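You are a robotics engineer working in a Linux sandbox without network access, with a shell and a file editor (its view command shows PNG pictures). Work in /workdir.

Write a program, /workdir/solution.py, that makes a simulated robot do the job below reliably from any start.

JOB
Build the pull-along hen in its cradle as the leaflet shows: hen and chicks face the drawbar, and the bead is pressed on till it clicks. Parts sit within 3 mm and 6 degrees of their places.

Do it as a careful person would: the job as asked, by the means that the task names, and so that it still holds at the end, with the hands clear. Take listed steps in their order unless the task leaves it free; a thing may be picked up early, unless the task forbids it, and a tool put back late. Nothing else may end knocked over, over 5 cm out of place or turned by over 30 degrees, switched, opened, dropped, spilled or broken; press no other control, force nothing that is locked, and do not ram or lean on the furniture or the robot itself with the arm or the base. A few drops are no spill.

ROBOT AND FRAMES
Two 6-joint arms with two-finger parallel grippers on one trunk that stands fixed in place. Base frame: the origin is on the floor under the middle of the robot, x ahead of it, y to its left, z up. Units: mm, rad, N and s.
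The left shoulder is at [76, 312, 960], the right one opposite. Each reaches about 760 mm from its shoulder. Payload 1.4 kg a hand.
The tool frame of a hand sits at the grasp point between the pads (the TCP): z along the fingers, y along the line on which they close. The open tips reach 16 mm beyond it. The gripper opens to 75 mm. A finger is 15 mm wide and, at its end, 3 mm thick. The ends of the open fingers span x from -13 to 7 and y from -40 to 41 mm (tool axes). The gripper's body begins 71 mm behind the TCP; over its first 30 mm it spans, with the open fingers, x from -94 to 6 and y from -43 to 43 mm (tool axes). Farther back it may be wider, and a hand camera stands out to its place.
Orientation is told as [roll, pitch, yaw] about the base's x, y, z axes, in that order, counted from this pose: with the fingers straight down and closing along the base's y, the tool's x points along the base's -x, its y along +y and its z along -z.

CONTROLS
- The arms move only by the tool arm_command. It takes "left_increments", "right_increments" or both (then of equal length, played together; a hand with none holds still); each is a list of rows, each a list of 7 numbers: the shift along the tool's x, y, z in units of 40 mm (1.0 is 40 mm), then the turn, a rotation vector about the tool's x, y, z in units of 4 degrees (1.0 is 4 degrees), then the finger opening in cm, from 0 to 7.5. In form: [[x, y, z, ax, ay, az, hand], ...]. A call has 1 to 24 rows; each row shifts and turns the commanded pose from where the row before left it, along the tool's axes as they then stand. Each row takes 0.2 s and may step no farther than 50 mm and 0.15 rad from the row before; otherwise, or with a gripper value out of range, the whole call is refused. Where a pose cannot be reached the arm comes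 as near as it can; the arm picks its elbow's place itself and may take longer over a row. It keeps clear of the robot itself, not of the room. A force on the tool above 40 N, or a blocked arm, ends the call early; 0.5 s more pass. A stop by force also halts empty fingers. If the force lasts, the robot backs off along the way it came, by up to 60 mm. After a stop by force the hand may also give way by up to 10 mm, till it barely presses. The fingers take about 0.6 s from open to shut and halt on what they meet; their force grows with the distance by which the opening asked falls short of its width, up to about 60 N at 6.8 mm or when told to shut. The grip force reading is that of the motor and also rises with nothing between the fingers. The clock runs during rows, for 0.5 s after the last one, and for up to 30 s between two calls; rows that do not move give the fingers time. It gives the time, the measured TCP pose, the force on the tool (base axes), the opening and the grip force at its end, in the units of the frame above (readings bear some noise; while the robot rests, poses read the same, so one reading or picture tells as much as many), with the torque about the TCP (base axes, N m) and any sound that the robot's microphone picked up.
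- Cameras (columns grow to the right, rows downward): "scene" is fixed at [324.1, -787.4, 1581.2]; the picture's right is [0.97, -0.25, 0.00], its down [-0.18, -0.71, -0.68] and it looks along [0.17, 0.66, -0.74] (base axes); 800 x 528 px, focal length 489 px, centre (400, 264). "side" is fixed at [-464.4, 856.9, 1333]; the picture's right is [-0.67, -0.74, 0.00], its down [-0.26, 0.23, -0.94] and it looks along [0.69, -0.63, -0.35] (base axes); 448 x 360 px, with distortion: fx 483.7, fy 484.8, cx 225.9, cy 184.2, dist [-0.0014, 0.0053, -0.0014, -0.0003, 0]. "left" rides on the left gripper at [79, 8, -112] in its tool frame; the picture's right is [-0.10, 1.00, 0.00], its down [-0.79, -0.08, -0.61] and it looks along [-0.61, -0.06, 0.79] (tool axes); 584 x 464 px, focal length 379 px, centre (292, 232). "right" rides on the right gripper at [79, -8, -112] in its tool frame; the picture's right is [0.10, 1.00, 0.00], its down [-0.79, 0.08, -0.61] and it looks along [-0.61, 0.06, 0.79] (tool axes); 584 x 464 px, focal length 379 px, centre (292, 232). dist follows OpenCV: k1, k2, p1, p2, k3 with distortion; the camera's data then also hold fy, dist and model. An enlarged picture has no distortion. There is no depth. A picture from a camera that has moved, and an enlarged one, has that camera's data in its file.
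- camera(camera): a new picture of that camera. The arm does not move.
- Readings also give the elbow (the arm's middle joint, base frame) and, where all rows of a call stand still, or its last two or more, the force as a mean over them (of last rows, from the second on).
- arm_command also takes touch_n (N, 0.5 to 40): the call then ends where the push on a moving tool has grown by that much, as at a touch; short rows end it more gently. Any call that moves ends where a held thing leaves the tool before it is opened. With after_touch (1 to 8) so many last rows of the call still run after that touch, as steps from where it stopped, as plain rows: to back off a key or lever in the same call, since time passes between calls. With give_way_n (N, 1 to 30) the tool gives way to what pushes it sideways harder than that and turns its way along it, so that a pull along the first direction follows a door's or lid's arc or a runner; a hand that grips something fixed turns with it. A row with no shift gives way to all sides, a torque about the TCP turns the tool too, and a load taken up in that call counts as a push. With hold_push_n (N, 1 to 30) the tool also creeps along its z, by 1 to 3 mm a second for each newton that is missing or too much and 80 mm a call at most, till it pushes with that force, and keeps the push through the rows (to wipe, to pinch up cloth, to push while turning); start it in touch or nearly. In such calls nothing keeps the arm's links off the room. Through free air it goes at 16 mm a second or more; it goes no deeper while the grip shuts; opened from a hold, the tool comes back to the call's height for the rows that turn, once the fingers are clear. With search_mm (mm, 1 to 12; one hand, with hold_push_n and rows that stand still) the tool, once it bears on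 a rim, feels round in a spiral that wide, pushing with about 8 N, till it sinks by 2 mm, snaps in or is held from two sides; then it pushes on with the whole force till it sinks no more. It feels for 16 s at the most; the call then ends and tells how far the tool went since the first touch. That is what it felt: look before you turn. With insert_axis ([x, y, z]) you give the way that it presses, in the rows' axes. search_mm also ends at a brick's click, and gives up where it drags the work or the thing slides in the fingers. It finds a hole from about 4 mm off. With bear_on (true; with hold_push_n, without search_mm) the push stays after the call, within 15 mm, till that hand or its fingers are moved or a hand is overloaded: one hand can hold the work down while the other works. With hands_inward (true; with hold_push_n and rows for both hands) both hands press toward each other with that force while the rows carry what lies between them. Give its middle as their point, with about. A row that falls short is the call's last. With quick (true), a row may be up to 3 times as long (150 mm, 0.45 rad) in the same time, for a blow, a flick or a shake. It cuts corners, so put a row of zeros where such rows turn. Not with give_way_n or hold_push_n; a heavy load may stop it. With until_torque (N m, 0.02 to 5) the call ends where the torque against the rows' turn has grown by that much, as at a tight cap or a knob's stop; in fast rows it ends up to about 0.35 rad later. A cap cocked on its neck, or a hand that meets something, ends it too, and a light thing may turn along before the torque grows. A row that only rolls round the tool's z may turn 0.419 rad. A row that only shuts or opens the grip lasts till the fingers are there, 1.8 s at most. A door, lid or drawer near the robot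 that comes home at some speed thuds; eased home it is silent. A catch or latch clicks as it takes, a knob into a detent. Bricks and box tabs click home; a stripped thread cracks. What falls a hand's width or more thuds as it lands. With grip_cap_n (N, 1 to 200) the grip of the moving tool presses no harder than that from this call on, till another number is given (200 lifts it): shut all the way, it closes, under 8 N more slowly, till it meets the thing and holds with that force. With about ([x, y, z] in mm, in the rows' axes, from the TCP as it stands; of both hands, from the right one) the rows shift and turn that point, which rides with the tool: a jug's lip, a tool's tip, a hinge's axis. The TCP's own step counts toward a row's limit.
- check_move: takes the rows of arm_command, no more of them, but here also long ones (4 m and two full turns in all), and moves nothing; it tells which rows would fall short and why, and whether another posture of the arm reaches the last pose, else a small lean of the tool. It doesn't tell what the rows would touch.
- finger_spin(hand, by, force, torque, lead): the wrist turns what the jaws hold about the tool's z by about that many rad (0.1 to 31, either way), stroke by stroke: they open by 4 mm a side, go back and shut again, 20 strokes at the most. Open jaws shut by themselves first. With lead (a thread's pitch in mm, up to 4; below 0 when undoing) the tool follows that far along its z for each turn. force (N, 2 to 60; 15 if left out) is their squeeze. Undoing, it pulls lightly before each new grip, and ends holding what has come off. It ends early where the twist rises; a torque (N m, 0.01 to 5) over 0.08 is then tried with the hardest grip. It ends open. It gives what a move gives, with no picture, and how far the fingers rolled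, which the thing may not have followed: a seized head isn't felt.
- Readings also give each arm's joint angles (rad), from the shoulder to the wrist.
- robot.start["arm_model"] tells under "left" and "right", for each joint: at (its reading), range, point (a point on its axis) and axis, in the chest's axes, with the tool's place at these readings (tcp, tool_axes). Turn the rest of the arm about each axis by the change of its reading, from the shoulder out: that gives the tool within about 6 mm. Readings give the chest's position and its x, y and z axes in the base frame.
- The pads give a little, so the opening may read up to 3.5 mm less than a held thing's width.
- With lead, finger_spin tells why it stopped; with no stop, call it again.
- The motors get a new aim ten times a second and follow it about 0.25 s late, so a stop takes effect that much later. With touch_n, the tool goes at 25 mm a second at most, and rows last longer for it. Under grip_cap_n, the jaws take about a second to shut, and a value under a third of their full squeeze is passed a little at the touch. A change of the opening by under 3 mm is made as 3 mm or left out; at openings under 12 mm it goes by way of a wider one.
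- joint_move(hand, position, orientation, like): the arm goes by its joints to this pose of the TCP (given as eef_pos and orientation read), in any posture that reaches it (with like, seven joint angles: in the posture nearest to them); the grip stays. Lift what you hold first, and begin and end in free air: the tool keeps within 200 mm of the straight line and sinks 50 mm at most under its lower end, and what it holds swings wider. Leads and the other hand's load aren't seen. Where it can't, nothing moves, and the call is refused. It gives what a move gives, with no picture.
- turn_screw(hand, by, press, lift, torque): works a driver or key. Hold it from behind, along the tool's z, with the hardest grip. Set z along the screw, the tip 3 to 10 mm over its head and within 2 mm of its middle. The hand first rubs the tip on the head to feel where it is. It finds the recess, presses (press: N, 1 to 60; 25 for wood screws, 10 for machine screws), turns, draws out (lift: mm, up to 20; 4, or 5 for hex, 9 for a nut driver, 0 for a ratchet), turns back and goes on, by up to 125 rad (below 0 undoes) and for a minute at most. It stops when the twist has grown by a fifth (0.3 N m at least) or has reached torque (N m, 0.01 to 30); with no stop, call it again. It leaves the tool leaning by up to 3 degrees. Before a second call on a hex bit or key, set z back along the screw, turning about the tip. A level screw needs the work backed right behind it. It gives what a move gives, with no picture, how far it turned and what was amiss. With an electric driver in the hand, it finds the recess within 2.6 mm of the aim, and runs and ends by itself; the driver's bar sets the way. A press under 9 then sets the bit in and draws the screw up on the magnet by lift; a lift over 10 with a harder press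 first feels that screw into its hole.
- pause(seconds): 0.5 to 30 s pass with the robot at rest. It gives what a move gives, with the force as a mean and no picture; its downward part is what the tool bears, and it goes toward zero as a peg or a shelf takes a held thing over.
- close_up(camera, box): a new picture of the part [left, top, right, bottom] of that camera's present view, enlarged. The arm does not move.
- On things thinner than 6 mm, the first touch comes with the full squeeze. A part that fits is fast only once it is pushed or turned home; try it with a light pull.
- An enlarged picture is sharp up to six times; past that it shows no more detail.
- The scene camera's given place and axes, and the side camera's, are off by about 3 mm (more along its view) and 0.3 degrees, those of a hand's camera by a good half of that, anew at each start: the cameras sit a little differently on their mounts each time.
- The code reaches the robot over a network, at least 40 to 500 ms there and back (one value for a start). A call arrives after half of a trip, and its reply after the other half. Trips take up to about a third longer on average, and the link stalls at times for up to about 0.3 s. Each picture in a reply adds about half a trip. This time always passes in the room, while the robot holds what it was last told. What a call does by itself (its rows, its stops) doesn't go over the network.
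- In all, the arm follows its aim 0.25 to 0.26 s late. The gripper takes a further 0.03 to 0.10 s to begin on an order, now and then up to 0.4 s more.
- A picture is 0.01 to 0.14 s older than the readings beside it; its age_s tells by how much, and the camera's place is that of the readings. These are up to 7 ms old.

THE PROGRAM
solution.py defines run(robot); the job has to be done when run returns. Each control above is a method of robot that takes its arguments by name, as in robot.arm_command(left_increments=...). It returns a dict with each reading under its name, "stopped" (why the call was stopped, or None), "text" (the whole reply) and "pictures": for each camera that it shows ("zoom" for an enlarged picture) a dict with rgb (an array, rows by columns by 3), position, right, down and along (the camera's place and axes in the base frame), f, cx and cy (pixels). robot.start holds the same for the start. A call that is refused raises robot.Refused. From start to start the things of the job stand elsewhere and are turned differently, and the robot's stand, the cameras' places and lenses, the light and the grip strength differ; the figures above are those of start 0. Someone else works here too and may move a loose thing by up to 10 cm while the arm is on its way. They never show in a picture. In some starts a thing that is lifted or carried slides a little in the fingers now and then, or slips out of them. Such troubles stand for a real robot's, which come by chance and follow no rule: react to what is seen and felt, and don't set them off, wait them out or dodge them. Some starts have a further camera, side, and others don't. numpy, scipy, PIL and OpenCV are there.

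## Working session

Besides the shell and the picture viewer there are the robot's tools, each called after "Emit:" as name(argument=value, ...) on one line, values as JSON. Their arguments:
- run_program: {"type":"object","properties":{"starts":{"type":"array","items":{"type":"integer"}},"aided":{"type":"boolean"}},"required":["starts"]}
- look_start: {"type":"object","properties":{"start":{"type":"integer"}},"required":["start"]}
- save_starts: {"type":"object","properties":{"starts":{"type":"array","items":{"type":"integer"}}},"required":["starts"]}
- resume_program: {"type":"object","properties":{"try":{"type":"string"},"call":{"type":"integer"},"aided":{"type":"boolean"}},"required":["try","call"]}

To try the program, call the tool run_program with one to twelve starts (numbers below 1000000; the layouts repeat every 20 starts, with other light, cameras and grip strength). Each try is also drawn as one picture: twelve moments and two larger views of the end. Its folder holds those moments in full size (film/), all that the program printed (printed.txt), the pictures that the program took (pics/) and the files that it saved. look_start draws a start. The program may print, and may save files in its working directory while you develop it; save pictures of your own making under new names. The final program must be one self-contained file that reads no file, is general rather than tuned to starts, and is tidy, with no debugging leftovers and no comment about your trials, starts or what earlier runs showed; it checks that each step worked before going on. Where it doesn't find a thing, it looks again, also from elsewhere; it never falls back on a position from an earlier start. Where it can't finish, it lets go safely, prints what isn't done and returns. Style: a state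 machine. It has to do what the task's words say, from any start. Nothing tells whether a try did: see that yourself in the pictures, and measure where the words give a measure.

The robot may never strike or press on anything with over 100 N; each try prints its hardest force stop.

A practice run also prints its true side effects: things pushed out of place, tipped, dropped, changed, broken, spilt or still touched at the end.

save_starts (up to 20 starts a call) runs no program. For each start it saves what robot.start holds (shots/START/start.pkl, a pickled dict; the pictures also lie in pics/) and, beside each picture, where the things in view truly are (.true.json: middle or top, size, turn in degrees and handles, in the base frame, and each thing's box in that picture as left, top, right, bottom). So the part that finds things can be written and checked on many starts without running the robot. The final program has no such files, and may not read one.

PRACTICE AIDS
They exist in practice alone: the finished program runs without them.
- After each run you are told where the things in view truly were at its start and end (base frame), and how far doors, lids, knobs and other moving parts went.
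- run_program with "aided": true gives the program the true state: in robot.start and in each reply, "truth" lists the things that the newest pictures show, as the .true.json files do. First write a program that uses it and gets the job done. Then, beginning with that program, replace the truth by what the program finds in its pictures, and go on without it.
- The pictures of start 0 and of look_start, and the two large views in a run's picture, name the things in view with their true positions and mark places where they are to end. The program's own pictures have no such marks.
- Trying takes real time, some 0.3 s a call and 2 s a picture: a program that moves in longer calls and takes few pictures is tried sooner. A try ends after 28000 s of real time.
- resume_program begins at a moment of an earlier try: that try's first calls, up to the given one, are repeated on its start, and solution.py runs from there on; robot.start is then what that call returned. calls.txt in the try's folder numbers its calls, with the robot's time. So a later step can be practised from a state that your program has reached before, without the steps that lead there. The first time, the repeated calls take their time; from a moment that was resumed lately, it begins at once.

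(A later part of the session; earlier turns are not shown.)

```bash
cd /workdir && cat src/a_math.py src/b_kin.py src/c_shape.py
```

```text
import itertools
from collections import Counter
from enum import Enum, auto
from functools import cached_property, lru_cache

import cv2
import numpy as np
from scipy.linalg import block_diag
from scipy.sparse.csgraph import dijkstra
from scipy.spatial import cKDTree
from scipy.spatial.distance import cdist
from scipy.spatial.transform import Rotation

X, Y, Z = np.eye(3)
DEGREE = np.pi / 180


# ---------------------------------------------------------------- frames

def unit(v):
    v = np.asarray(v, float)
    return v / np.linalg.norm(v, axis=-1, keepdims=True)


def rot(vec):
    return cv2.Rodrigues(np.asarray(vec, float))[0]


def rotvec(R):
    return Rotation.from_matrix(R).as_rotvec()


def turn(axis, degrees):
    return rot(unit(axis) * degrees * DEGREE)


def frame(p=(0, 0, 0), R=None):
    T = np.eye(4)
    T[:3, 3] = p
    if R is not None:
        T[:3, :3] = R
    return T


def inv(T):
    return frame(-T[:3, :3].T @ T[:3, 3], T[:3, :3].T)


def place(T, points):
    return np.asarray(points, float) @ T[:3, :3].T + T[:3, 3]


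def shifted(T, by):
    """T after a shift along the axes in which it is given."""
    T = T.copy()
    T[..., :3, 3] += by
    return T


def nudged(T, step):
    """T after a shift and a turn, both along its own axes."""
    return T @ frame(step[:3], rot(step[3:]))


def offset(A, B):
    """The step that takes A to B, along A's axes."""
    D = inv(A) @ B
    return np.r_[D[:3, 3], rotvec(D[:3, :3])]


def apart(A, B):
    """Distance (mm) and angle (degrees) between two frames."""
    d = offset(A, B)
    return np.linalg.norm(d[:3]), np.linalg.norm(d[3:]) / DEGREE


def between(A, B, share):
    return nudged(A, offset(A, B) * share)


def yaw_of(T):
    return np.arctan2(T[1, 0] - T[0, 1], T[0, 0] + T[1, 1]) / DEGREE


def spread(mm, degrees):
    """Standard deviations of a frame's shift and turn."""
    return np.r_[np.ones(3) * mm, np.ones(3) * degrees * DEGREE]


def twists(T):
    """Turns a small step along T's own axes into a twist about the origin."""
    R = T[:3, :3]
    return np.block([[R, np.cross(T[:3, 3], R.T).T], [np.zeros((3, 3)), R]])


# ---------------------------------------------------------------- kinematics

HAND_DOWN = np.diag([-1.0, 1.0, -1.0])
UPPER_ARM, FOREARM, WRIST_LINK = 264.0, 252.24, 74.0
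SHOULDER_OUT, ELBOW_ZERO = 20.0, 0.2402
TCP_FROM_WRIST = np.array([44.0, 0.0, 166.3])
JOINT_RANGE = np.array([[-2.583, 3.019], [-1.535, 2.059], [0.035, 3.054],
                        [-1.535, 1.535], [0.2, 2.94], [-2.059, 2.059]])


def tool_axes(direction, closing):
    """Tool axes with the fingers along a direction, closing as near as may be along another."""
    z = unit(direction)
    y = unit(closing - z * (np.asarray(closing) @ z))
    return np.column_stack([np.cross(y, z), y, z])


class Chain:
    """The links of one arm: joint angles to tool pose and back."""

    def __init__(self, side, foot):
        self.sign = 1.0 if side == "left" else -1.0
        self.foot = np.asarray(foot, float)

    def joints(self, q):
        """A point on each joint's axis, the axes, and the tool's frame."""
        c, s = np.cos(q[0]), -self.sign * np.sin(q[0])
        out, across = np.array([c, s, 0.0]), np.array([-s, c, 0.0])
        pitch = q[1] + q[2] + q[3]
        upper, fore, link, fifth = (out * np.sin(a) + Z * np.cos(a) for a in
                                    (q[1], q[1] + q[2] - ELBOW_ZERO, pitch, pitch + np.pi / 2))
        shoulder = self.foot + SHOULDER_OUT * out
        elbow = shoulder + UPPER_ARM * upper
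        bend = elbow + FOREARM * fore
        wrist = bend + WRIST_LINK * link
        z = link * np.sin(q[4]) - self.sign * across * np.cos(q[4])
        y = link * np.cos(q[4]) * self.sign + across * np.sin(q[4])
        c, s = np.cos(q[5]), -self.sign * np.sin(q[5])
        R = np.column_stack([fifth * c + y * s, y * c - fifth * s, z])
        return (np.array([self.foot, shoulder, elbow, bend, wrist, wrist]),
                np.array([-self.sign * Z, across, across, across, -self.sign * fifth, -self.sign * z]),
                frame(wrist + R @ TCP_FROM_WRIST, R))

    def tool(self, q):
        return self.joints(q)[2]

    def solve(self, T, zeros=0.0):
        """Joint angles for tool poses, and the room (mm) left to the nearest limit."""
        x, y, z = T[..., :3, 0], T[..., :3, 1], T[..., :3, 2]
        wrist = T[..., :3, 3] - T[..., :3, :3] @ TCP_FROM_WRIST - self.foot
        heading = np.arctan2(wrist[..., 1], wrist[..., 0])
        c, s = np.cos(heading), np.sin(heading)
        x_out, y_out, z_out, reach = (v[..., 0] * c + v[..., 1] * s for v in (x, y, z, wrist))
        pitch = np.arctan2(z_out, z[..., 2]) % (2 * np.pi)
        r = reach - SHOULDER_OUT - WRIST_LINK * np.sin(pitch)
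        h = wrist[..., 2] - WRIST_LINK * np.cos(pitch)
        span = np.hypot(r, h)
        elbow = np.arccos(np.clip((span ** 2 - UPPER_ARM ** 2 - FOREARM ** 2)
                                  / (2 * UPPER_ARM * FOREARM), -1, 1))
        upper = np.arctan2(r, h) - np.arctan2(FOREARM * np.sin(elbow),
                                              UPPER_ARM + FOREARM * np.cos(elbow))
        roll = np.arctan2(y[..., 2] * np.sin(pitch) - y_out * np.cos(pitch),
                          x_out * np.cos(pitch) - x[..., 2] * np.sin(pitch))
        lean = np.arccos(np.clip(self.sign * (z[..., 0] * s - z[..., 1] * c), -1, 1))
        q = np.stack([-self.sign * heading, upper, elbow + ELBOW_ZERO,
                      pitch - upper - elbow - ELBOW_ZERO, lean, -self.sign * roll], -1) - zeros
        slack = np.minimum(q - JOINT_RANGE[:, 0], JOINT_RANGE[:, 1] - q)
        return q, np.minimum(UPPER_ARM + FOREARM - span, 110 * slack.min(-1))


# ---------------------------------------------------------------- shapes

PAINTS = {
    "green": (84, 120, 60), "red": (150, 38, 28), "walnut": (74, 44, 32),
    "beech": (172, 122, 74), "birch": (160, 132, 88), "board": (150, 112, 64),
    "teal": (32, 98, 84), "orange": (172, 78, 22), "blue": (42, 58, 116),
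    "yellow": (170, 138, 24), "bead": (52, 88, 118), "cradle": (140, 92, 54),
    "dark": (36, 34, 34),
}
PAINT_NAMES = list(PAINTS)


def inset(outline, by):
    """An outline with every side moved to its left."""
    along = unit(np.roll(outline, -1, 0) - outline)
    left = np.c_[-along[:, 1], along[:, 0]]
    before = np.roll(left, 1, 0)
    return outline + by * (left + before) / np.maximum(1 + (left * before).sum(1), 0.4)[:, None]


def wound(outline, sense):
    p = np.asarray(outline, float)
    area = np.sum(p[:, 0] * np.roll(p[:, 1], -1) - p[:, 1] * np.roll(p[:, 0], -1))
    return p if area * sense > 0 else p[::-1]


def oblong(x, y, width, length):
    return np.array([(-1, -1), (1, -1), (1, 1), (-1, 1)]) * [width / 2, length / 2] + [x, y]


def circle(x, y, radius, count=20):
    a = np.arange(count) * 2 * np.pi / count
    return np.c_[x + radius * np.cos(a), y + radius * np.sin(a)]


def thinned(points, cell):
    return points[np.unique(np.round(points / cell), axis=0, return_index=True)[1]]


GRAIN = 2.0
UPRIGHT = frame(R=np.column_stack([Y, Z, X]))


class Shape:
    """Painted faces of a thing, in its own frame. Plain faces only hide things."""

    def __init__(self):
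        self.points, self.loops, self.paints, self.plain = [], [], [], []

    def _ring(self, outline, height, at):
        first = len(self.points)
        self.points.extend(place(at, np.c_[outline, np.full(len(outline), height)]))
        return np.arange(first, len(self.points))

    def _face(self, loops, paint, plain):
        self.loops.append(loops)
        self.paints.append(PAINT_NAMES.index(paint))
        self.plain.append(plain)

    def _walls(self, rings, paint, plain):
        paints = [paint] * len(rings) if isinstance(paint, str) else paint
        for a, b, colour in zip(rings, rings[1:], paints):
            for i in range(len(a)):
                self._face([np.array([a[i - 1], a[i], b[i], b[i - 1]])], colour, plain)

    def slab(self, paint, outline, low, high, bevel=0.0, holes=(), at=np.eye(4), plain=False):
        """An outline drawn out along z; holes are (outline, chamfer) pairs."""
        ends = []
        for edge, cut in [(wound(outline, 1), bevel)] + [(wound(h, -1), c) for h, c in holes]:
            levels = [(edge, low), (edge, high)]
            if cut:
                small = inset(edge, cut)
                levels = [(small, low), (edge, low + cut), (edge, high - cut), (small, high)]
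            rings = [self._ring(o, z, at) for o, z in levels]
            self._walls(rings, paint, plain)
            ends.append((rings[0][::-1], rings[-1]))
        for loops in zip(*ends):
            self._face(list(loops), paint, plain)
        return self

    def loft(self, paint, sections, at=np.eye(4), plain=False, tube=False):
        """Outlines at rising heights, joined; a tube's last one joins its first."""
        rings = [self._ring(o, z, at) for o, z in sections]
        self._walls(rings + rings[:1] if tube else rings, paint, plain)
        if not tube:
            ends = (paint, paint) if isinstance(paint, str) else (paint[0], paint[-1])
            self._face([rings[0][::-1]], ends[0], plain)
            self._face([rings[-1]], ends[1], plain)
        return self

    def turned(self, paint, profile, count=20, **how):
        return self.loft(paint, [(circle(0, 0, r, count), z) for r, z in profile], **how)

    def done(self):
        self.points = np.array(self.points)
        self.paints, self.plain = np.array(self.paints), np.array(self.plain)
        rims = [self.points[loops[0]] for loops in self.loops]
        self.anchors = np.array([p.mean(0) for p in rims])
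        self.normals = unit([np.cross(p - c, np.roll(p, -1, 0) - c).sum(0) + 1e-12
                             for p, c in zip(rims, self.anchors)])
        owner = {(a, b): face for face, loops in enumerate(self.loops)
                 for loop in loops for a, b in zip(loop, np.roll(loop, -1))}
        edges = np.array([(a, b, face, owner[b, a]) for (a, b), face in owner.items() if a < b])
        self.edges, self.edge_faces = edges[:, :2], edges[:, 2:]
        self.sharp = (self.normals[edges[:, 2]] * self.normals[edges[:, 3]]).sum(1) < 0.85
        self.middle = (self.points.min(0) + self.points.max(0)) / 2
        self.radius = np.linalg.norm(self.points - self.middle, axis=1).max()
        return self

    @cached_property
    def cloud(self):
        """Points all over the surface, about GRAIN apart."""
        found = [np.linspace(a, b, int(np.linalg.norm(b - a) / GRAIN * 1.3) + 2)
                 for a, b in self.points[self.edges]]
        for loops, anchor, normal in zip(self.loops, self.anchors, self.normals):
            side = self.points[loops[0][1]] - self.points[loops[0][0]]
            face = frame(anchor, tool_axes(normal, side))
            flat = [place(inv(face), self.points[loop])[:, :2] / GRAIN for loop in loops]
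            low = flat[0].min(0)
            mask = np.zeros(np.ceil(flat[0].max(0) - low).astype(int)[::-1] * 4 + 1, np.uint8)
            cv2.fillPoly(mask, [np.round((p - low) * 4).astype(np.int32) for p in flat], 1)
            v, u = np.nonzero(mask[2::4, 2::4])
            found.append(place(face, np.c_[u + 0.5 + low[0], v + 0.5 + low[1], 0 * u] * GRAIN))
        return thinned(np.concatenate(found), 0.6 * GRAIN)

    @cached_property
    def sparse(self):
        return thinned(self.cloud, 3 * GRAIN)
```

```bash
cd /workdir && cat src/e_vision.py src/f_belief.py
```

```text
# ---------------------------------------------------------------- seeing

NEAR = 12.0
OPPONENT = np.array([[0.45, 0.65, 0.35], [1.0, -1.0, 0.0], [0.4, 0.4, -0.8]], np.float32)


def hues(rgb):
    """Colour without brightness."""
    v = np.asarray(rgb, np.float32) + 8
    v = v / v.sum(-1, keepdims=True)
    return np.stack([v[..., 0] - v[..., 1], (v[..., 0] + v[..., 1] - 2 * v[..., 2]) * 0.58], -1)


PAINT_HUES = hues(list(PAINTS.values()))


def likeness(colour, paint):
    """How well hues match paints, 0 to 1; strength of colour counts less than its kind."""
    aim = PAINT_HUES[paint]
    strength = np.linalg.norm(aim, axis=-1) + 1e-6
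    along = (colour * aim).sum(-1) / strength - strength
    across = (colour[..., 0] * aim[..., 1] - colour[..., 1] * aim[..., 0]) / strength
    return np.exp(-0.5 * ((along / (0.035 + 0.3 * strength)) ** 2
                          + (across / (0.028 + 0.12 * strength)) ** 2))


class View:
    """A picture, with the camera's place in whatever frame the things are given in."""

    def __init__(self, picture, pose=None, balance=(1, 1, 1)):
        self.rgb = picture["rgb"].astype(np.float32) * np.asarray(balance, np.float32)
        self.height, self.width = self.rgb.shape[:2]
        self.f = picture["f"]
        self.centre = np.array([picture["cx"], picture["cy"]]) - 0.5
        self.pose = camera_pose(picture) if pose is None else pose

    def pixels(self, points):
        """Pixels of points in the camera's frame."""
        return self.centre + self.f * points[..., :2] / np.maximum(points[..., 2:], 1e-3)

    def project(self, points):
        return self.pixels(place(inv(self.pose), points))

    def on_level(self, pixels, height):
        rays = np.c_[(pixels - self.centre) / self.f, np.ones(len(pixels))] @ self.pose[:3, :3].T
        eye = self.pose[:3, 3]
        return eye + rays * ((height - eye[2]) / np.minimum(rays[:, 2], -1e-6))[:, None]

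    def inside(self, pixels, margin=3):
        return np.all((pixels >= margin) & (pixels < [self.width - margin, self.height - margin]), -1)

    def sample(self, pixels):
        flat = pixels.reshape(len(pixels), -1, 2).astype(np.float32)
        got = cv2.remap(self.rgb, flat, None, cv2.INTER_LINEAR, borderMode=cv2.BORDER_REPLICATE)
        return got.reshape(pixels.shape[:-1] + (3,))


def camera_pose(picture):
    u, _, vt = np.linalg.svd(np.column_stack([picture[k] for k in ("right", "down", "along")]))
    return frame(picture["position"], u @ vt)


def in_front(loop):
    """The part of a polygon that lies before the camera."""
    kept = []
    for a, b in zip(loop, np.roll(loop, -1, 0)):
        if a[2] >= NEAR:
            kept.append(a)
        if (a[2] >= NEAR) != (b[2] >= NEAR):
            kept.append(a + (b - a) * (NEAR - a[2]) / (b[2] - a[2]))
    return np.array(kept).reshape(-1, 3)


class Drawing:
    """What a view should show of some bodies, each a (shape, pose) pair."""

    def __init__(self, view, bodies, chosen=None, backdrop=None):
        self.view, self.bodies = view, bodies
        if backdrop is None:
            self.nearness = np.zeros((view.height, view.width), np.float32)
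            self.face = np.zeros((view.height, view.width), np.int32)
            self.planes, self.owners, self.paints = [np.array([[0, 0, -1, -1e9]])], [[-1]], [[-1]]
        else:
            self.nearness, self.face = backdrop.nearness.copy(), backdrop.face.copy()
            self.planes, self.owners, self.paints = [backdrop.planes], [backdrop.owners], [backdrop.paints]
        self.across = ((np.arange(view.width) - view.centre[0]) / view.f).astype(np.float32)
        self.down = ((np.arange(view.height) - view.centre[1]) / view.f).astype(np.float32)
        for number in range(len(bodies)) if chosen is None else chosen:
            self._draw(number, bodies[number][0], inv(view.pose) @ bodies[number][1])
        self.planes, self.owners, self.paints = map(np.concatenate, (self.planes, self.owners, self.paints))

    def _draw(self, number, shape, T):
        view = self.view
        points = place(T, shape.points)
        pixels = view.pixels(points)
        whole = points[:, 2].min() >= NEAR
        if points[:, 2].max() < NEAR or (whole and (
                np.any(pixels.max(0) < 0) or np.any(pixels.min(0) > [view.width, view.height]))):
            return
        normals = shape.normals @ T[:3, :3].T
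        reach = (normals * place(T, shape.anchors)).sum(1)
        first = sum(len(planes) for planes in self.planes)
        self.planes.append(np.c_[normals, reach])
        self.owners.append(np.full(len(reach), number))
        self.paints.append(shape.paints)
        fixed = np.round(np.clip(pixels, -1e6, 1e6) * 16).astype(np.int32)
        for face in np.nonzero(reach < -1e-6)[0]:
            loops = shape.loops[face]
            if whole or points[loops[0], 2].min() >= NEAR:
                polygons = [fixed[loop] for loop in loops]
            else:
                polygons = [np.round(view.pixels(in_front(points[loop])) * 16).astype(np.int32)
                            for loop in loops]
                polygons = [p for p in polygons if len(p)]
                if not polygons:
                    continue
            u, v, w, h = cv2.boundingRect(polygons[0])
            u0, v0 = max(u >> 4, 0), max(v >> 4, 0)
            u1, v1 = min(((u + w) >> 4) + 2, view.width), min(((v + h) >> 4) + 2, view.height)
            if u0 >= u1 or v0 >= v1:
                continue
            mask = np.zeros((v1 - v0, u1 - u0), np.uint8)
            corner = np.array([u0 << 4, v0 << 4], np.int32)
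            cv2.fillPoly(mask, [p - corner for p in polygons], 1, shift=4)
            a, b, c = (normals[face] / reach[face]).tolist()
            near = a * self.across[u0:u1] + (b * self.down[v0:v1, None] + c)
            np.minimum(near, 1 / max(points[loops[0], 2].min(), NEAR), out=near)
            box = np.s_[v0:v1, u0:u1]
            wins = (near > self.nearness[box]) & mask.view(bool)
            self.nearness[box][wins] = near[wins]
            self.face[box][wins] = first + face

    def at(self, pixels):
        """The face that lies in front at each pixel."""
        u, v = np.moveaxis(np.round(np.clip(pixels, -1, 1e5)).astype(int), -1, 0)
        return self.face[np.clip(v, 0, self.view.height - 1), np.clip(u, 0, self.view.width - 1)]

    def edges(self, number, spacing=5.0, most=700):
        """Points along the edges of one body that should be seen, as a dict of arrays."""
        view = self.view
        shape, pose = self.bodies[number]
        T = inv(view.pose) @ pose
        points = place(T, shape.points)
        facing = ((shape.normals @ T[:3, :3].T) * place(T, shape.anchors)).sum(1) < 0
        first, second = facing[shape.edge_faces].T
        chosen = np.nonzero(((first != second) | (first & second & shape.sharp))
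                            & ~shape.plain[shape.edge_faces[:, 0]])[0]
        ends = points[shape.edges[chosen]]
        length = np.linalg.norm(ends[:, 1] - ends[:, 0], axis=1)
        seen = np.linalg.norm(np.diff(view.pixels(ends), axis=1)[:, 0], axis=1)
        seen = np.minimum(seen, length * view.f / 40)
        count = np.where(seen < 2.0, 0, np.maximum(1, np.round(seen / spacing))).astype(int)
        edge = np.repeat(chosen, count)
        share = np.concatenate([(np.arange(n) + 0.5) / n for n in count if n] + [np.zeros(0)])
        a, b = points[shape.edges[edge, 0]], points[shape.edges[edge, 1]]
        p = a + (b - a) * share[:, None]
        pixel = view.pixels(p)
        tangent = unit(view.pixels(p + 1e-3 * (b - a)) - pixel + 1e-12)
        flipped = ~first[edge]
        normal = np.c_[-tangent[:, 1], tangent[:, 0]] * np.where(flipped, -1, 1)[:, None]
        paint = shape.paints[shape.edge_faces[edge, flipped.astype(int)]]
        outline = first[edge] != second[edge]
        inner, outer = pixel - 2.0 * normal, pixel + 2.0 * normal
        beyond = self.paints[self.at(outer)]
        good = (p[:, 2] > 2 * NEAR) & view.inside(pixel) & (self.owners[self.at(inner)] == number)
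        for side in (-4.5, -1.5, 1.5, 4.5):
            probe = pixel + side * normal
            plane = self.planes[self.at(probe)]
            clear = (plane[:, :3] * p).sum(1) - plane[:, 3] > -0.15 - (abs(side) + 1) * p[:, 2] / view.f
            good &= clear | ((abs(side) > 2) & (self.owners[self.at(probe)] == number))
        kept = np.nonzero(good)[0]
        kept = kept[np.linspace(0, len(kept) - 1, min(most, len(kept))).astype(int)]
        found = dict(point=place(inv(T), p), pixel=pixel, normal=normal, paint=paint, depth=p[:, 2],
                     outline=outline & (beyond != paint), edge=edge, share=share)
        return {key: value[kept] for key, value in found.items()}


def edge_scores(view, edges, reach, blur=1.0):
    """For each edge point, how much like that edge the picture is at steps across it."""
    step = 0.5 * blur
    side = int(np.ceil(reach / step)) + 8
    steps = np.arange(-side, side + 1) * step
    normal = edges["normal"]
    tangent = np.c_[normal[:, 1], -normal[:, 0]]
    line = edges["pixel"][:, None] + steps[None, :, None] * normal[:, None]
    colour = np.mean([view.sample(line + t * blur * tangent[:, None]) for t in (-1.5, 0, 1.5)], 0)
    taps = np.arange(-4, 5, dtype=np.float32)
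    kernel = taps * np.exp(-taps ** 2 / (2 * 1.5 ** 2))
    slope = cv2.filter2D(colour @ OPPONENT.T, -1, kernel[None] / np.abs(kernel).sum() * 2)
    strength = np.linalg.norm(slope, axis=2)[:, 8:-8]
    hue = hues(cv2.blur(colour, (3, 1)))
    match = likeness(hue, edges["paint"][:, None])
    inner, outer = match[:, 3:-13], match[:, 13:-3]
    contrast = strength / (colour.mean(2)[:, 8:-8] * 0.08 + 5)
    score = np.tanh(contrast) * (0.08 + inner)
    score *= np.where(edges["outline"][:, None], 0.45 + np.maximum(inner - outer, 0), 0.1 + 0.6 * outer)
    return steps[8:-8], strength, score


def edge_candidates(view, edges, reach, blur=1.0, keep=3):
    """The best few places across each edge point where an edge is seen, and their scores."""
    steps, strength, score = edge_scores(view, edges, reach + blur, blur)
    before, here, after = strength[:, :-2], strength[:, 1:-1], strength[:, 2:]
    score = score[:, 1:-1] * ((here >= before) & (here > after))
    where = steps[1:-1] + 0.25 * blur * (before - after) / np.minimum(before - 2 * here + after, -1e-6)
    best = np.argsort(-score, 1)[:, :keep]
    return np.take_along_axis(where, best, 1), np.take_along_axis(score, best, 1)


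def best_shift(view, edges, reach, stride=2.0, blur=1.5):
    """The shift in the picture that lays an outline best on what is seen."""
    chosen = np.nonzero(edges["outline"])[0]
    chosen = chosen[np.linspace(0, len(chosen) - 1, min(160, len(chosen))).astype(int)]
    steps = np.arange(-int(reach / stride), int(reach / stride) + 1) * stride
    shifts = np.stack(np.meshgrid(steps, steps), -1).reshape(-1, 2)
    shifts = shifts[np.linalg.norm(shifts, axis=1) <= reach]
    at = edges["pixel"][chosen, None] + shifts
    across = max(2.0, stride) * edges["normal"][chosen, None]
    inner, outer = view.sample(at - across), view.sample(at + across)
    paint = edges["paint"][chosen, None]
    contrast = np.linalg.norm((inner - outer) @ OPPONENT.T, axis=2) / (inner.mean(2) * 0.15 + 10)
    within, without = likeness(hues(inner), paint), likeness(hues(outer), paint)
    score = np.tanh(contrast) * (0.08 + within) * (0.45 + np.maximum(within - without, 0))
    total = score.mean(0) * (1 - 0.2 * (shifts ** 2).sum(1) / reach ** 2)
    return shifts[total.argmax()]


def motion_rows(view, T, edges):
    """How each edge point moves across its edge (px) with a small step of the body's frame T."""
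    C = inv(view.pose) @ T
    p = place(C, edges["point"])
    pull = np.c_[edges["normal"], -(edges["normal"] * p[:, :2]).sum(1) / p[:, 2]] * view.f / p[:, 2:]
    pull = pull @ C[:3, :3]
    return np.c_[pull, np.cross(edges["point"], pull)]


def match(where, score, moved, width):
    """Each edge point's miss (px) to its likeliest candidate, and that match's weight."""
    miss = where - moved[:, None]
    merit = score / (1 + (miss / width) ** 2) ** 2
    best = merit.argmax(1)[:, None]
    return np.take_along_axis(miss, best, 1)[:, 0], np.take_along_axis(merit, best, 1)[:, 0]


class Fit:
    """Lays some bodies, which move as one, on the edges seen in a view.

    pivot is a frame that moves with them, and covariance tells how far it may be off along its
    own axes. The result is pose, where the pivot is seen; information and pull are what the
    picture alone says about it; support is the share of the outline that was found.
    """

    def __init__(self, view, bodies, movers, pivot, covariance):
        self.view, self.bodies, self.movers = view, bodies, list(movers)
        self.prior = np.linalg.inv(covariance)
        self.start = self.pose = pivot
        self.information, self.pull = np.zeros((6, 6)), np.zeros(6)
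        self.expected, self.count, self.support = 0, 0, 0.0
        self.backdrop = Drawing(view, bodies, set(range(len(bodies))) - set(self.movers))
        edges = self._edges()
        self.expected = int(edges["outline"].sum())
        if self.expected < 6:
            return
        rows = motion_rows(view, pivot, edges)
        doubt = np.sqrt(np.percentile(((rows @ covariance) * rows).sum(1), 80))
        if doubt > 4:
            self._jump(edges, rows, min(3 * doubt, 90))
        stages = [(12, 1.5, 3.5)] * (1 + (doubt > 12)) + [(6, 1.2, 2.0), (3, 1.0, 0.8)]
        for reach, blur, width in stages:
            if doubt > reach / 6 or reach < 10:
                self._refine(edges if self.pose is pivot else self._edges(), reach, blur, width)

    def _edges(self):
        motion = self.pose @ inv(self.start)
        bodies = [(shape, motion @ T if i in self.movers else T)
                  for i, (shape, T) in enumerate(self.bodies)]
        drawing = Drawing(self.view, bodies, self.movers, self.backdrop)
        parts = [drawing.edges(i) for i in self.movers]
        for i, edges in zip(self.movers, parts):
            edges["point"] = place(inv(self.pose) @ bodies[i][1], edges["point"])
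        return {key: np.concatenate([p[key] for p in parts]) for key in parts[0]}

    def _step(self, information, pull):
        return np.linalg.solve(information + self.prior, pull + self.prior @ offset(self.pose, self.start))

    def _jump(self, edges, rows, reach):
        shift = best_shift(self.view, edges, reach, max(2.0, reach / 18))
        weight = 2.0 / len(rows)
        self.pose = nudged(self.pose, self._step(weight * rows.T @ rows,
                                                 weight * rows.T @ (edges["normal"] @ shift)))

    def _refine(self, edges, reach, blur, width):
        if width > 3:
            edges = {key: value[edges["outline"]] for key, value in edges.items()}
        if edges["outline"].sum() < 4:
            self.count, self.support = 0, 0.0
            return
        where, score = edge_candidates(self.view, edges, reach, blur)
        rows = motion_rows(self.view, self.pose, edges)
        # A whole outline may seem a little too wide or too narrow; that tells nothing of its distance.
        swell = edges["outline"] * np.hypot(0.3, 0.08 * self.view.f / edges["depth"])
        moved = np.zeros(len(rows))
        for blur_of_match in np.geomspace(0.7 * reach, width, 7):
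            miss, merit = match(where, score, moved, blur_of_match)
            weight = 0.5 * merit / (0.5 * blur_of_match + 0.4) ** 2
            seen = miss + moved
            link, size = rows.T @ (weight * swell), 1 + weight @ swell ** 2
            information = rows.T @ (rows * weight[:, None]) - np.outer(link, link) / size
            pull = rows.T @ (weight * seen) - link * (weight @ (swell * seen)) / size
            step = self._step(information, pull)
            moved = rows @ step
            moved += swell * (weight @ (swell * (seen - moved))) / size
        self.information = information
        self.pull = pull + information @ offset(self.start, self.pose)
        self.pose = nudged(self.pose, step)
        hit = match(where, score, moved, 2.0)[1] > 0.12
        self.count = int((hit & edges["outline"]).sum())
        self.support = self.count / edges["outline"].sum()


# ---------------------------------------------------------------- estimating

class Belief:
    """One Kalman filter over the errors of the arms, the cameras and the things."""

    def __init__(self):
        self.x, self.P = np.zeros(0), np.zeros((0, 0))

    def add(self, sigma):
        self.x = np.r_[self.x, np.zeros(len(sigma))]
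        self.P = block_diag(self.P, np.diag(sigma ** 2))
        return np.arange(len(self.x) - len(sigma), len(self.x))

    def fade(self, index, keep, sigma):
        """Keeps a share of what is known of some errors, and adds new doubt."""
        keep = np.ones(len(index)) * keep
        self.x[index] *= keep
        self.P[index] *= keep[:, None]
        self.P[:, index] *= keep
        self.P[index, index] += sigma ** 2

    def restate(self, index, rows):
        """Lets some errors stand for a sum of others from now on."""
        change = np.eye(len(self.x))
        change[index] = rows
        self.P = change @ self.P @ change.T
        self.x[index] = 0

    def learn(self, rows, information, pull, floor):
        """Takes in a measurement of rows @ x that is never better than floor."""
        damping = np.linalg.inv(np.eye(len(rows)) + information * floor ** 2)
        information, pull = damping @ information, damping @ pull
        across = self.P @ rows.T
        gain = across @ np.linalg.inv(np.eye(len(rows)) + information @ rows @ across)
        self.x += gain @ pull
        self.P -= gain @ information @ across.T
        self.P = (self.P + self.P.T) / 2


class Node:
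    """A frame that rides on another, or on the floor, at a roughly known place."""

    def __init__(self, belief, parent, base, sigma):
        self.belief, self.parent, self.base = belief, parent, base
        self.index = belief.add(sigma)

    def put(self, parent, base, sigma):
        self.parent, self.base = parent, base
        self.belief.fade(self.index, 0, sigma)

    def loosen(self, sigma):
        self.base, self.belief.x[self.index] = self.local, 0
        self.belief.fade(self.index, 1, sigma)

    def pass_to(self, parent):
        """Rides on another frame from now on, where it is."""
        pose = self.pose
        self.belief.restate(self.index, relative_rows(self, parent, pose))
        self.parent, self.base = parent, pose if parent is None else inv(parent.pose) @ pose

    @property
    def local(self):
        return nudged(self.base, self.belief.x[self.index])

    @property
    def pose(self):
        return self.local if self.parent is None else self.parent.pose @ self.local

    def rows(self):
        """How the frame's twist follows the errors."""
        rows = np.zeros((6, len(self.belief.x))) if self.parent is None else self.parent.rows()
        rows[:, self.index] += twists(self.pose)
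        return rows


def relative_rows(node, other, at):
    """How a frame on one node moves against another node with the errors, along its own axes."""
    return twists(inv(at)) @ (node.rows() - (0 if other is None else other.rows()))


def doubt_between(node, other, at):
    rows = relative_rows(node, other, at)
    return rows @ node.belief.P @ rows.T
```

```bash
cd /workdir && cat src/g_arm.py src/h_cell.py dev/models.py dev/devparts.py dev/exp4.py dev/devhooks.py
```

```text
# ---------------------------------------------------------------- moving

ARM_FOOT = np.array([60.0, 300.0, 0.0])
MID_POSTURE = np.array([0.3, 0.7, 1.2, 0.9, 1.57, 0.0])
JOINT_ZERO_SIGMA = np.array([1.0, 1.0, 1.0, 2.5, 2.5, 3.0]) * DEGREE
JOINT_WANDER = np.array([0.04, 0.03, 0.03, 0.05, 0.07, 0.06]) * DEGREE
JOINT_SAG = np.array([0.0, 1.05, 0.5, -0.5, 0.0, 0.0]) * DEGREE
JOINT_PLAY = 0.125 * DEGREE
FOOT_TILT, WRIST_SAG = -1.75 * DEGREE, 0.85 * DEGREE
ROW_UNITS = np.array([40, 40, 40, 4 * DEGREE, 4 * DEGREE, 4 * DEGREE])
WIDE_OPEN = 75.0


class Setback(Exception):
    """A step did not go as planned."""


class Arm:
    """One arm. Its poses are where the tool truly is: the readings, less the errors learnt so far."""

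    def __init__(self, robot, belief, side):
        self.robot, self.belief, self.side = robot, belief, side
        foot = robot.start["chest position"] + ARM_FOOT * [1, 1 if side == "left" else -1, 1]
        self.chain = Chain(side, np.round(foot))
        self.index = belief.add(np.r_[JOINT_WANDER, JOINT_ZERO_SIGMA, np.full(12, 0.35 * DEGREE),
                                      spread(4, 0.3), spread(1.5, 0.25), spread(1.5, 0.25)])
        self.q, self.play, self.aim, self.other = None, 0.0, None, None
        self.heard = ""
        self.note(robot.start)
        self.opening, self.home = self.gap, self.q

    def note(self, reply):
        axes = Rotation.from_euler("xyz", reply[self.side + "_orientation"]).as_matrix() @ HAND_DOWN
        self.read = frame(reply[self.side + "_eef_pos"], axes)
        self.gap = reply[self.side + "_finger_gap"]
        q = self.chain.solve(self.read)[0]
        if self.q is not None:
            self.play = np.clip(self.play + q[0] - self.q[0], -JOINT_PLAY, JOINT_PLAY)
            keep = np.exp(-np.abs(q - self.q).max() / 0.15)
            self.belief.fade(self.index[:6], keep, JOINT_WANDER * np.sqrt(1 - keep ** 2))
        self.q = q

    def _model(self, q, play):
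        """The true tool frame as seen from the read one, and its twist for each error."""
        x = self.belief.x[self.index]
        _, axes, read = self.chain.joints(q)
        waves = np.array([np.ones(6), np.ones(6), np.sin(q) - np.sin(MID_POSTURE),
                          np.cos(q) - np.cos(MID_POSTURE)])
        bent = q + JOINT_SAG + (x[:24].reshape(4, 6) * waves).sum(0)
        bent[0] -= play
        bent[4] += WRIST_SAG * (read[1, 2] * -axes[4, 0] + read[0, 2] * axes[4, 1])
        points, axes, T = self.chain.joints(bent)
        screws = np.c_[np.cross(points, axes), axes].T
        mounts = [frame(points[0])] + [frame(points[k], tool_axes(points[k] - points[k - 1], axes[1]))
                                       for k in (2, 4)]
        columns = np.hstack([screws * wave for wave in waves] + [twists(M) for M in mounts])
        twist = columns[:, 24:] @ x[24:] + columns[:, 28] * FOOT_TILT
        true = frame(T[:3, 3] + twist[:3] + np.cross(twist[3:], T[:3, 3]), rot(twist[3:]) @ T[:3, :3])
        return inv(read) @ true, columns

    @property
    def pose(self):
        return self.read @ self._model(self.q, self.play)[0]

    def rows(self):
        rows = np.zeros((6, len(self.belief.x)))
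        rows[:, self.index] = self._model(self.q, self.play)[1]
        return rows

    def pose_at(self, q):
        return self.chain.tool(q) @ self._model(q, 0.0)[0]

    def reading_for(self, T, play=0.0, rounds=3):
        read = T
        for _ in range(rounds):
            read = T @ inv(self._model(self.chain.solve(read)[0], play)[0])
        return read

    def solve(self, T):
        """Joint readings for a true pose, and the room left to the arm's limits."""
        return self.chain.solve(self.reading_for(T, rounds=2))

    def reach(self, tools):
        """The same, more roughly, for many poses at once."""
        x = self.belief.x[self.index]
        foot = frame(self.chain.foot)
        lean = nudged(foot, x[24:30] + [0, 0, 0, 0, FOOT_TILT, 0]) @ inv(foot)
        return self.chain.solve(inv(lean) @ tools, x[6:12] + JOINT_SAG)

    def _send(self, steps, **options):
        rows = [[*(step / ROW_UNITS), self.opening / 10] for step in steps]
        reply = self.robot.arm_command(**{self.side + "_increments": rows}, **options)
        self.note(reply)
        self.other.note(reply)
        self.heard += reply["text"]
        if reply["stopped"]:
            self.aim = None
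            raise Setback(f"the {self.side} arm was stopped: {reply['stopped']}")

    def drive(self, readings, pace=30.0, pressing=False):
        """Moves through poses given as readings, by at most pace mm a row, and comes to rest.

        While pressing, the next move starts from the pose that was asked for, not the one reached.
        """
        here, steps = self.read if self.aim is None else self.aim, []
        for goal in readings:
            distance, angle = apart(here, goal)
            count = int(max(1, np.ceil(max(distance / pace, angle / min(8.0, pace / 4)))))
            way = [between(here, goal, k / count) for k in range(count + 1)]
            steps += [offset(a, b) for a, b in zip(way, way[1:])]
            here = goal
        steps += [np.zeros(6)] * 2
        for first in range(0, len(steps), 24):
            self._send(steps[first:first + 24])
        self.aim = here if pressing else None

    def go(self, *poses, **how):
        """Moves in straight lines, taking up the play of the first joint where it turns back."""
        readings, play = [], self.play
        heading = self.q[0] - play
        for T in poses:
            wanted = self.solve(T)[0][0]
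            if abs(wanted - heading) > 0.35 * JOINT_PLAY:
                play, heading = JOINT_PLAY * np.sign(wanted - heading), wanted
            readings.append(self.reading_for(T, play))
        self.drive(readings, **how)

    def miss(self, T, point=(0, 0, 0)):
        """How far a point on the tool is from where it would be at T."""
        return place(self.pose, point) - place(T, point)

    def settle(self, T, point=(0, 0, 0), within=0.6, tries=5, pace=10.0):
        """Goes to a pose, and again as long as friction leaves the tool off it."""
        for _ in range(tries):
            if np.linalg.norm(self.miss(T, point)) < within and apart(self.pose, T)[1] < 1.5 * within:
                break
            self.go(T, pace=pace)
        return np.linalg.norm(self.miss(T, point))

    def relax(self):
        """Stops pressing."""
        if self.aim is not None:
            self.drive([self.read])

    def spread_to(self, opening):
        self.opening = float(np.clip(opening, 0, WIDE_OPEN))
        self._send([np.zeros(6)], grip_cap_n=200)

    def shut(self, force):
        self.opening = 0.0
        self._send([np.zeros(6)], grip_cap_n=force)
        self._send([np.zeros(6)] * 2)


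# ---------------------------------------------------------------- the cell

TABLE, WINDOW = 740.0, 65.0
PICTURE_FLOOR = spread(0.12, 0.05)
STILL, SHIFTED = spread(0.3, 0.2), spread(3, 6)


def on_table(mm, degrees):
    """The spread of something that can only slide and turn on its base."""
    return spread([mm, mm, 0.03 * min(mm, 10)], [0.02, 0.02, degrees])


class Thing(Node):
    """A part or a fixture, with its shape."""

    def __init__(self, belief, kind, parent, base, sigma):
        super().__init__(belief, parent, base, sigma)
        self.kind, self.shape = kind, SHAPES[kind]
        self.known, self.seat = True, None
        self.wander = SHIFTED


class Camera(Node):
    def __init__(self, belief, name, picture, arm=None):
        if arm is None:
            super().__init__(belief, None, camera_pose(picture), spread([3, 3, 6], 0.4))
        else:
            super().__init__(belief, arm, inv(arm.read) @ camera_pose(picture), spread(2, 0.3))
        self.name, self.balance = name, None
        self.lens = View(picture)

    def view(self, picture):
        if self.balance is None:
            self.balance = white_balance(View(picture, self.pose))
        return View(picture, self.pose, (1, 1, 1) if self.balance is None else self.balance)


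def white_balance(view):
    """Gains that make the table grey, or None if too little of it is seen."""
    spots = np.array([(x, y, TABLE) for x in range(350, 760, 10) for y in range(-600, 450, 10)])
    pixels = view.project(spots)
    pixels = pixels[view.inside(pixels)]
    if len(pixels) < 200:
        return None
    colours = view.sample(pixels[:, None])[:, 0]
    colours = colours[(np.linalg.norm(hues(colours), axis=1) < 0.13)
                      & (colours.mean(1) > 0.6 * np.percentile(colours.mean(1), 80))]
    if len(colours) < 100:
        return None
    grey = np.median(colours, 0)
    return grey.mean() / grey * [1.03, 1.0, 0.97]


class Cell:
    """The robot, the things on the table, and what is known of them."""

    def __init__(self, robot):
        self.robot, self.belief = robot, Belief()
        self.arms = {side: Arm(robot, self.belief, side) for side in ("left", "right")}
        self.arms["left"].other, self.arms["right"].other = self.arms["right"], self.arms["left"]
        self.cameras = {name: Camera(self.belief, name, picture, self.arms.get(name))
                        for name, picture in robot.start["pictures"].items()}
        self.things = []

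    def add(self, kind, parent, base, sigma):
        self.things.append(Thing(self.belief, kind, parent, base, sigma))
        return self.things[-1]

    def riding_on(self, node):
        """A thing and all that it carries."""
        return [node] + [t for child in self.things if child.parent is node for t in self.riding_on(child)]

    def bodies(self):
        """Everything that can be seen, by its owner."""
        owned = [(thing, thing.shape, thing.pose) for thing in self.things if thing.known]
        for arm in self.arms.values():
            owned += [(arm, shape, pose) for shape, pose in arm_bodies(arm)]
        return [owner for owner, _, _ in owned], [(shape, pose) for _, shape, pose in owned]

    def snap(self, name, target=None, window=WINDOW):
        """A new picture; enlarged to so many mm around a point, if one is given."""
        camera = self.cameras[name]
        if target is None:
            return camera, camera.view(self.robot.camera(camera=name)["pictures"][name])
        lens, point = camera.lens, place(inv(camera.pose), target)
        size = np.array([lens.width, lens.height])
        half = size / 2 * np.clip(2 * window * lens.f / max(point[2], 1) / lens.height, 1 / 6, 1)
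        middle = np.clip(lens.pixels(point), half, size - half)
        box = [int(round(v)) for v in (*(middle - half), *(middle + half))]
        return camera, camera.view(self.robot.close_up(camera=name, box=box)["pictures"]["zoom"])

    def fit(self, shot, node, slack=STILL):
        """Looks for a node, with what it carries, near where it should be."""
        camera, view = shot
        view.pose = camera.pose
        owners, bodies = self.bodies()
        group = self.riding_on(node) if isinstance(node, Thing) else [node]
        movers = [i for i, owner in enumerate(owners) if owner in group]
        pivot = node.pose
        return Fit(view, bodies, movers, pivot, 1.5 * doubt_between(node, camera, pivot) + np.diag(slack ** 2))

    def measure(self, shot, node):
        """Fits a node in a picture and learns from it.

        Tells whether it was found there, or None if too little of it would show.
        """
        fit = self.fit(shot, node)
        if fit.expected < 15:
            return None
        if fit.support < 0.88 and isinstance(node, Thing):
            wider = self.fit(shot, node, node.wander)
            if wider.support > max(fit.support + 0.08, 0.72) and wider.count > fit.count:
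                node.loosen(node.wander)
                fit = wider
        if fit.support < 0.65:
            return False
        self.belief.learn(relative_rows(node, shot[0], fit.start), fit.information, fit.pull, PICTURE_FLOOR)
        return True

    def look(self, name, nodes, *zoom):
        shot = self.snap(name, *zoom)
        return [self.measure(shot, node) for node in nodes]


def lineage(thing):
    """A thing and those it rides on, from the bottom up."""
    return (lineage(thing.parent) if isinstance(thing.parent, Thing) else []) + [thing]
def tenoned(o,width,depth,cy,cz):
    o=np.array(o,float);o[0,1]=o[-1,1]=0;w=width/2
    return np.vstack([o,[(-w,0),(-w,-depth+cz),(-w+cy,-depth),(w-cy,-depth),(w,-depth+cz),(w,0)]])
def along_x(y,z): return frame([0,y,z])@UPRIGHT
def make(name,P):
    s=Shape()
    if name=='fingerA': return finger(P['finger'],1)
    if name=='fingerB': return finger(P['finger'],-1)
    if name=='palm': return Shape().slab('dark',oblong(-44,0,100,86),-101,-62,plain=True).done()
    if name=='chassis':
        hw,f,r,t,b=P['ch'];y,w,l,c=P['slot_hen'];sc=P['slot_chick']
        s.slab('green',[(-hw,r),(hw,r),(hw,f),(-hw,f)],-t,0,b,[(oblong(0,y,w,l),c)]+[(oblong(0,yy,sc[3],sc[4]),sc[5]) for yy in sc[:3]])
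        yf,yr,z,ra,tip,c,hx,hr=P['axle']
        for yy in(yf,yr):
            s.turned('beech',[(ra,hw),(ra,tip-c),(ra-c,tip)],at=along_x(yy,z))
            s.turned('beech',[(ra-c,-tip),(ra,-tip+c),(ra,-hw)],at=along_x(yy,z))
        y,w,h,r,top,c=P['post']
        s.slab('beech',oblong(0,y,w,w),0,h).turned('beech',[(r,h),(r,top-c),(r-c,top)],16,at=frame([0,y,0]))
    if name=='cradle':
        hw,hl,z0,z1,bw,b1,b0,bt,y1,y2,th,xo,tt=P['cradle']
        s.slab('cradle',oblong(0,0,2*hw,2*hl),z0,z1)
        for sg in(1,-1): s.slab('cradle',oblong(0,sg*(b1+b0)/2,2*bw,b1-b0),z1,bt)
        for y in(y1,y2):
            s.slab('cradle',oblong(0,y,2*xo,2*th),z1,tt,plain=True)
    if name=='wheel':
        R,w,b,rh,wh,bh,rb,cb=P['wheel']
        s.turned(['beech']*2+['red']*5+['beech']*7,[(rh-bh,-wh),(rh,-wh+bh),(rh,-w),(R-b,-w),(R,-w+b),(R,w-b),(R-b,w),(rh,w),(rh,wh-bh),(rh-bh,wh),(rb+cb,wh),(rb,wh-cb),(rb,-wh+cb),(rb+cb,-wh)] ,32,at=UPRIGHT,tube=True)
    if name=='pin':
        R,h0,h1,b,r,c,b0=P['pin']
        s.turned('walnut',[(r-c,0),(r,c),(r,h0),(R-b0,h0),(R,h0+b0),(R,h1-b),(R-b,h1)])
    if name=='bar':
        o=P['bar'];t,b,q,c,y,r,c2=P['barh']
        o=np.vstack([o,o[:-1][::-1]*[-1,1]])
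        s.slab('walnut',o,0,t,b,[(oblong(0,0,q,q),c),(circle(0,y,r,16),c2)])
    if name=='bead': s.turned('bead',P['bead'],24)
    if name in('teal','orange','blue','comb'):
        s.slab('red' if name=='comb' else name,tenoned(P[name],*P['ten_comb' if name=='comb' else 'ten_feather']),-P['flat'][0],P['flat'][0],P['flat'][1],at=UPRIGHT)
    if name=='chick':
        t,b,ey,ez,er=P['chickx']
        o=np.array(P['chick']);o[0,1]=o[-1,1]=0
        s.slab('yellow',tenoned(o,*P['ten_chick']),-t,t,b,at=UPRIGHT)
        s.slab('dark',circle(ey,ez,er,10),-t-.1,t+.1,at=UPRIGHT)
        s.slab('orange',P['cbeak'][:3],-P['cbeak'][3,0],P['cbeak'][3,0],at=UPRIGHT)
    if name=='wing':
        t,b,y,r,c=P['wingx']
        s.slab('walnut',P['wing'],-t,t,b,[(circle(y,0,r,16),c),(circle(-y,0,r,16),c)],at=UPRIGHT)
    if name=='hen':
        t,ti,b,y1,y2,z,r,tip,c,ey,ez,er=P['henx'];o=np.array(P['hen']);o[0,1]=o[-1,1]=0;o[10,1]=o[9,1];o[15,1]=o[14,1]
        s.slab('birch',o,ti,t,b,at=UPRIGHT).slab('birch',o,-t,-ti,b,at=UPRIGHT)
        k=P['sock'];w=k[4]/2
        def notch(y,z): return [(y+w,z),(y+w,z-14),(y-w,z-14),(y-w,z)]
        core=np.vstack([o[:10],notch(k[0],o[9,1]),o[10:15]]+[notch(y,o[14,1]) for y in k[1:4]]+[o[15:]])
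        s.slab('beech',core,-ti,ti,at=UPRIGHT)
        k=P['ten_hen'];s.slab('beech',tenoned([(0,0)],*k[:4])[1:],-k[4],k[4],at=UPRIGHT,plain=True)
        for y in(y1,y2):
            s.turned('beech',[(r,t),(r,tip-c),(r-c,tip)],16,at=along_x(y,z)).turned('beech',[(r-c,-tip),(r,-tip+c),(r,-t)],16,at=along_x(y,z))
        s.slab('dark',circle(ey,ez,er,12),-t-.1,t+.1,at=UPRIGHT)
        for n,pt in(('beak','yellow'),('wattle','red')): s.slab(pt,P[n][:-1],-P[n][-1,0],P[n][-1,0],at=UPRIGHT)
    if name in('tray1','tray2'):
        x0,x1,y0,y1,h=P[name];s.slab('board',[(x0,y0),(x1,y0),(x1,y1),(x0,y1)],0,h)
    return s.done()
def finger(F,sg):
    return Shape().loft('dark',[(wound([(x0,sg*y0),(x1,sg*y0),(x1,sg*y1),(x0,sg*y1)],1),z) for z,x0,x1,y0,y1 in F[::-1]]).done()

SHAPES={n:make(n,P) for n in('chassis','cradle','tray1','tray2','bar','bead','wheel','pin','hen','teal','orange','blue','comb','wing','chick','fingerA','fingerB','palm')}
def _limb(r,l): return Shape().turned('dark',[(r*.6,-r),(r,-r*.4),(r,l+r*.4),(r*.6,l+r)],8,plain=True).done()
LIMBS=[_limb(42,264),_limb(36,252),_limb(34,74)]
MOTOR=Shape().turned('dark',[(32,-200),(32,-100)],8,at=frame([-44,0,0]),plain=True).done()
LENS=Shape().slab('dark',oblong(80,0,20,36),-122,-102,plain=True).done()
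def hand_bodies(T,gap):
    return [(SHAPES['fingerA'],T@frame([0,gap/2,0])),(SHAPES['fingerB'],T@frame([0,-gap/2,0])),(SHAPES['palm'],T),(MOTOR,T),(LENS,T)]
def arm_bodies(arm):
    pts,ax,R=arm.chain.joints(arm.q);out=hand_bodies(arm.pose,arm.gap)[:-1]
    return out+[(s,frame(pts[k+1],tool_axes(pts[k+2]-pts[k+1],ax[1]))) for k,s in enumerate(LIMBS)]
FINGER=P['finger']

def aimat(p,d,pitch,yaw):
    R=ori(pitch,yaw);return frame(np.array(p)-R@unit([-.61,0,.79])*d-R@[79,0,-112],R)
def dev_survey(self):
    cell=self.cell;key=tuple(truth_frames(cell.robot)['walnut drawbar'][0]['centre'][:2])
    populate(cell,TRAYS[key]);self.seats=leaflet(cell.chassis,cell.parts['hen'][0])
    cell.chassis.wander=spread(2,[1,5,1])
    for t in(*cell.trays.values(),cell.parts['bar'][0],cell.parts['bead'][0]): t.wander=on_table(15,5)
    fixed=[cell.chassis,*cell.trays.values()];loose=[cell.parts['bar'][0],cell.parts['bead'][0]]
    for h,aims in(('left',[((550,-20,790),300,15,-35),((580,220,770),280,10,0),((450,200,770),300,0,-30)]),('right',[((550,-120,790),300,15,25),((540,-470,780),310,10,0),((540,-470,780),290,20,50)])):
        a=cell.arms[h]
        for x in aims: travel(cell,a,aimat(*x));cell.look(h,fixed+loose+[a])
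    return State.CHOOSE
Job.survey=dev_survey
def traced(name):
    f=getattr(Job,name)
    def g(self):
        t=time.process_time();DEV['tag']=self.cell.robot.tag=name+' '+(self.seat.name if self.seat else '')
        print(f'== {name} [{self.seat.name if self.seat else ""}] call {len(self.cell.robot.log)} pic {DEV["n"]} cpu {t:.0f}');r=f(self)
        if name in('choose','route') and r not in(State.PARK,):
            m=self.move;print('   ->',self.seat.name,m.arm.side,f'cost {m.cost:.1f}',('put '+m.seat.name+' '+str(six(offset(np.eye(4),m.pose)))) if m.grip is None else f'grip w {m.width:.1f} dir {(self.part.pose@m.grip)[:3,2]}'+(' MEET' if m.meeting is not None else ''))
        return r
    setattr(Job,name,g)
for s in State:
    if hasattr(Job,s.name.lower()): traced(s.name.lower())
def body(robot):
    job=Job(robot);job.run()
    for s in job.seats: print('END',s.name,six(s.error(s.part.pose)) if s.part else None)
run=devrun(body)

import sys,pickle,time,os
np.set_printoptions(precision=2,suppress=True,linewidth=220)
def overlay(view,bodies,s=1,which=None,gamma=.75):
    D=Drawing(view,bodies);im=cv2.resize((255*(np.clip(view.rgb,0,255)/255)**gamma).astype(np.uint8),None,fx=s,fy=s,interpolation=cv2.INTER_CUBIC)
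    for i in(which if which is not None else range(len(bodies))):
        e=D.edges(i,4,3000)
        for p,o in zip(e['pixel'],e['outline']): cv2.circle(im,tuple(np.round(((p+.5)*s-.5)*16).astype(int)),9,(255,0,255) if o else (0,255,255),-1,cv2.LINE_AA,4)
    return im
def six(v): return np.r_[v[:3],np.degrees(v[3:])]
DEV=dict(n=0,shots=[],save=True,tag='')
def nameof(n): return getattr(n,'kind',None) or getattr(n,'side',None) or getattr(n,'name','?')
_snap=Cell.snap
def _flush(cell):
    if DEV.get('last') and DEV['save']:
        (cam,view),n,tag,st=DEV.pop('last');view.pose=cam.pose if st==[a.read.tobytes() for a in cell.arms.values()] else view.pose
        owners,bodies=cell.bodies()
        DEV['shots'].append(dict(n=n,cam=cam.name,pose=view.pose,balance=cam.balance,tag=tag,bodies=[(nameof(o),next((k for k,v in SHAPES.items() if v is s),None),T) for o,(s,T) in zip(owners,bodies)],
            arms={h:dict(pose=a.pose,read=a.read,gap=a.gap) for h,a in cell.arms.items()}))
def snap(self,name,*zoom):
    _flush(self);shot=_snap(self,name,*zoom);DEV['n']+=1;DEV['cell']=self
    DEV['last']=(shot,DEV['n'],DEV['tag'],[a.read.tobytes() for a in self.arms.values()]);return shot
Cell.snap=snap
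_send=Arm._send
def send(self,rows,**kw):
    if 'cell' in DEV: _flush(DEV['cell'])
    _send(self,rows,**kw)
    tx=self.robot.log[-1][2]['text']
    for l in tx.split('\n'):
        if any(w in l.lower() for w in('sound','click','thud','heard','short','reach')): print('    SAID',l[:200])
Arm._send=send
_fit=Cell.fit
def fit(self,shot,node,*a,**k):
    t=time.process_time();f=_fit(self,shot,node,*a,**k)
    if f.expected>=15: print(f"    #{DEV['n']} {shot[0].name} {nameof(node)} exp {f.expected} cnt {f.count} sup {f.support:.2f} d",six(offset(f.start,f.pose)),'sd',six(np.sqrt(np.diag(np.linalg.inv(f.information+f.prior))))[:3],'wide' if a else '')
    return f
Cell.fit=fit
def devrun(body):
    def run(robot):
        out=sys.stdout;sys.stdout=open('log.txt','w',buffering=1);robot=Recorder(robot)
        try: body(robot)
        except BaseException:
            import traceback;traceback.print_exc(file=sys.stdout);print(traceback.format_exc()[-600:],file=out)
        finally:
            if 'cell' in DEV: _flush(DEV['cell'])
            robot.save();pickle.dump(DEV['shots'],open('shots.pkl','wb'));sys.stdout=out
    return run
def truth_frames(robot):
    d={}
    tr=robot.start['truth'];tr=tr['things'] if isinstance(tr,dict) else tr
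    for x in tr: d.setdefault(x['name'],[]).append(x)
    return d
def populate(cell,G):
    flat=on_table
    cell.chassis=cell.add('chassis',None,frame([550.2,-100.1,796.7]),flat(.5,.2));cell.add('cradle',None,frame([550.2,-100.1,796.7]),flat(.5,.2))
    cell.trays={n:cell.add(n,None,np.array(g),flat(.7,.4)) for n,g in zip(TRAY_LAYOUT,G)};cell.parts={}
    for n,tray in cell.trays.items():
        for kind,at,depth in TRAY_LAYOUT[n]:
            s=Seat('tray',kind,tray,at,Z,depth);s.part=cell.add(kind,tray,s.local,spread(.5,1.5));s.part.seat=s;cell.parts.setdefault(kind,[]).append(s.part)
    cell.parts['bar']=[cell.add('bar',None,np.array(G[2]),flat(1,1))]
    cell.parts['bead']=[cell.add('bead',None,frame([*G[3],740]),flat(6,.01))]
def ori(pitch=0,yaw=0,lean=0):
    return turn(Z,yaw)@turn(Y,-pitch)@turn(X,lean)@HAND_DOWN
def jgo(a,goal,**kw):
    q1,room=a.solve(goal)
    if room<0: print('   OUT OF REACH',room)
    n=int(np.ceil(max(np.abs(q1-a.q).max()/.1,1)))
    a.drive([a.chain.tool(a.q+(q1-a.q)*k/n) for k in range(1,n+1)],pace=40)
```

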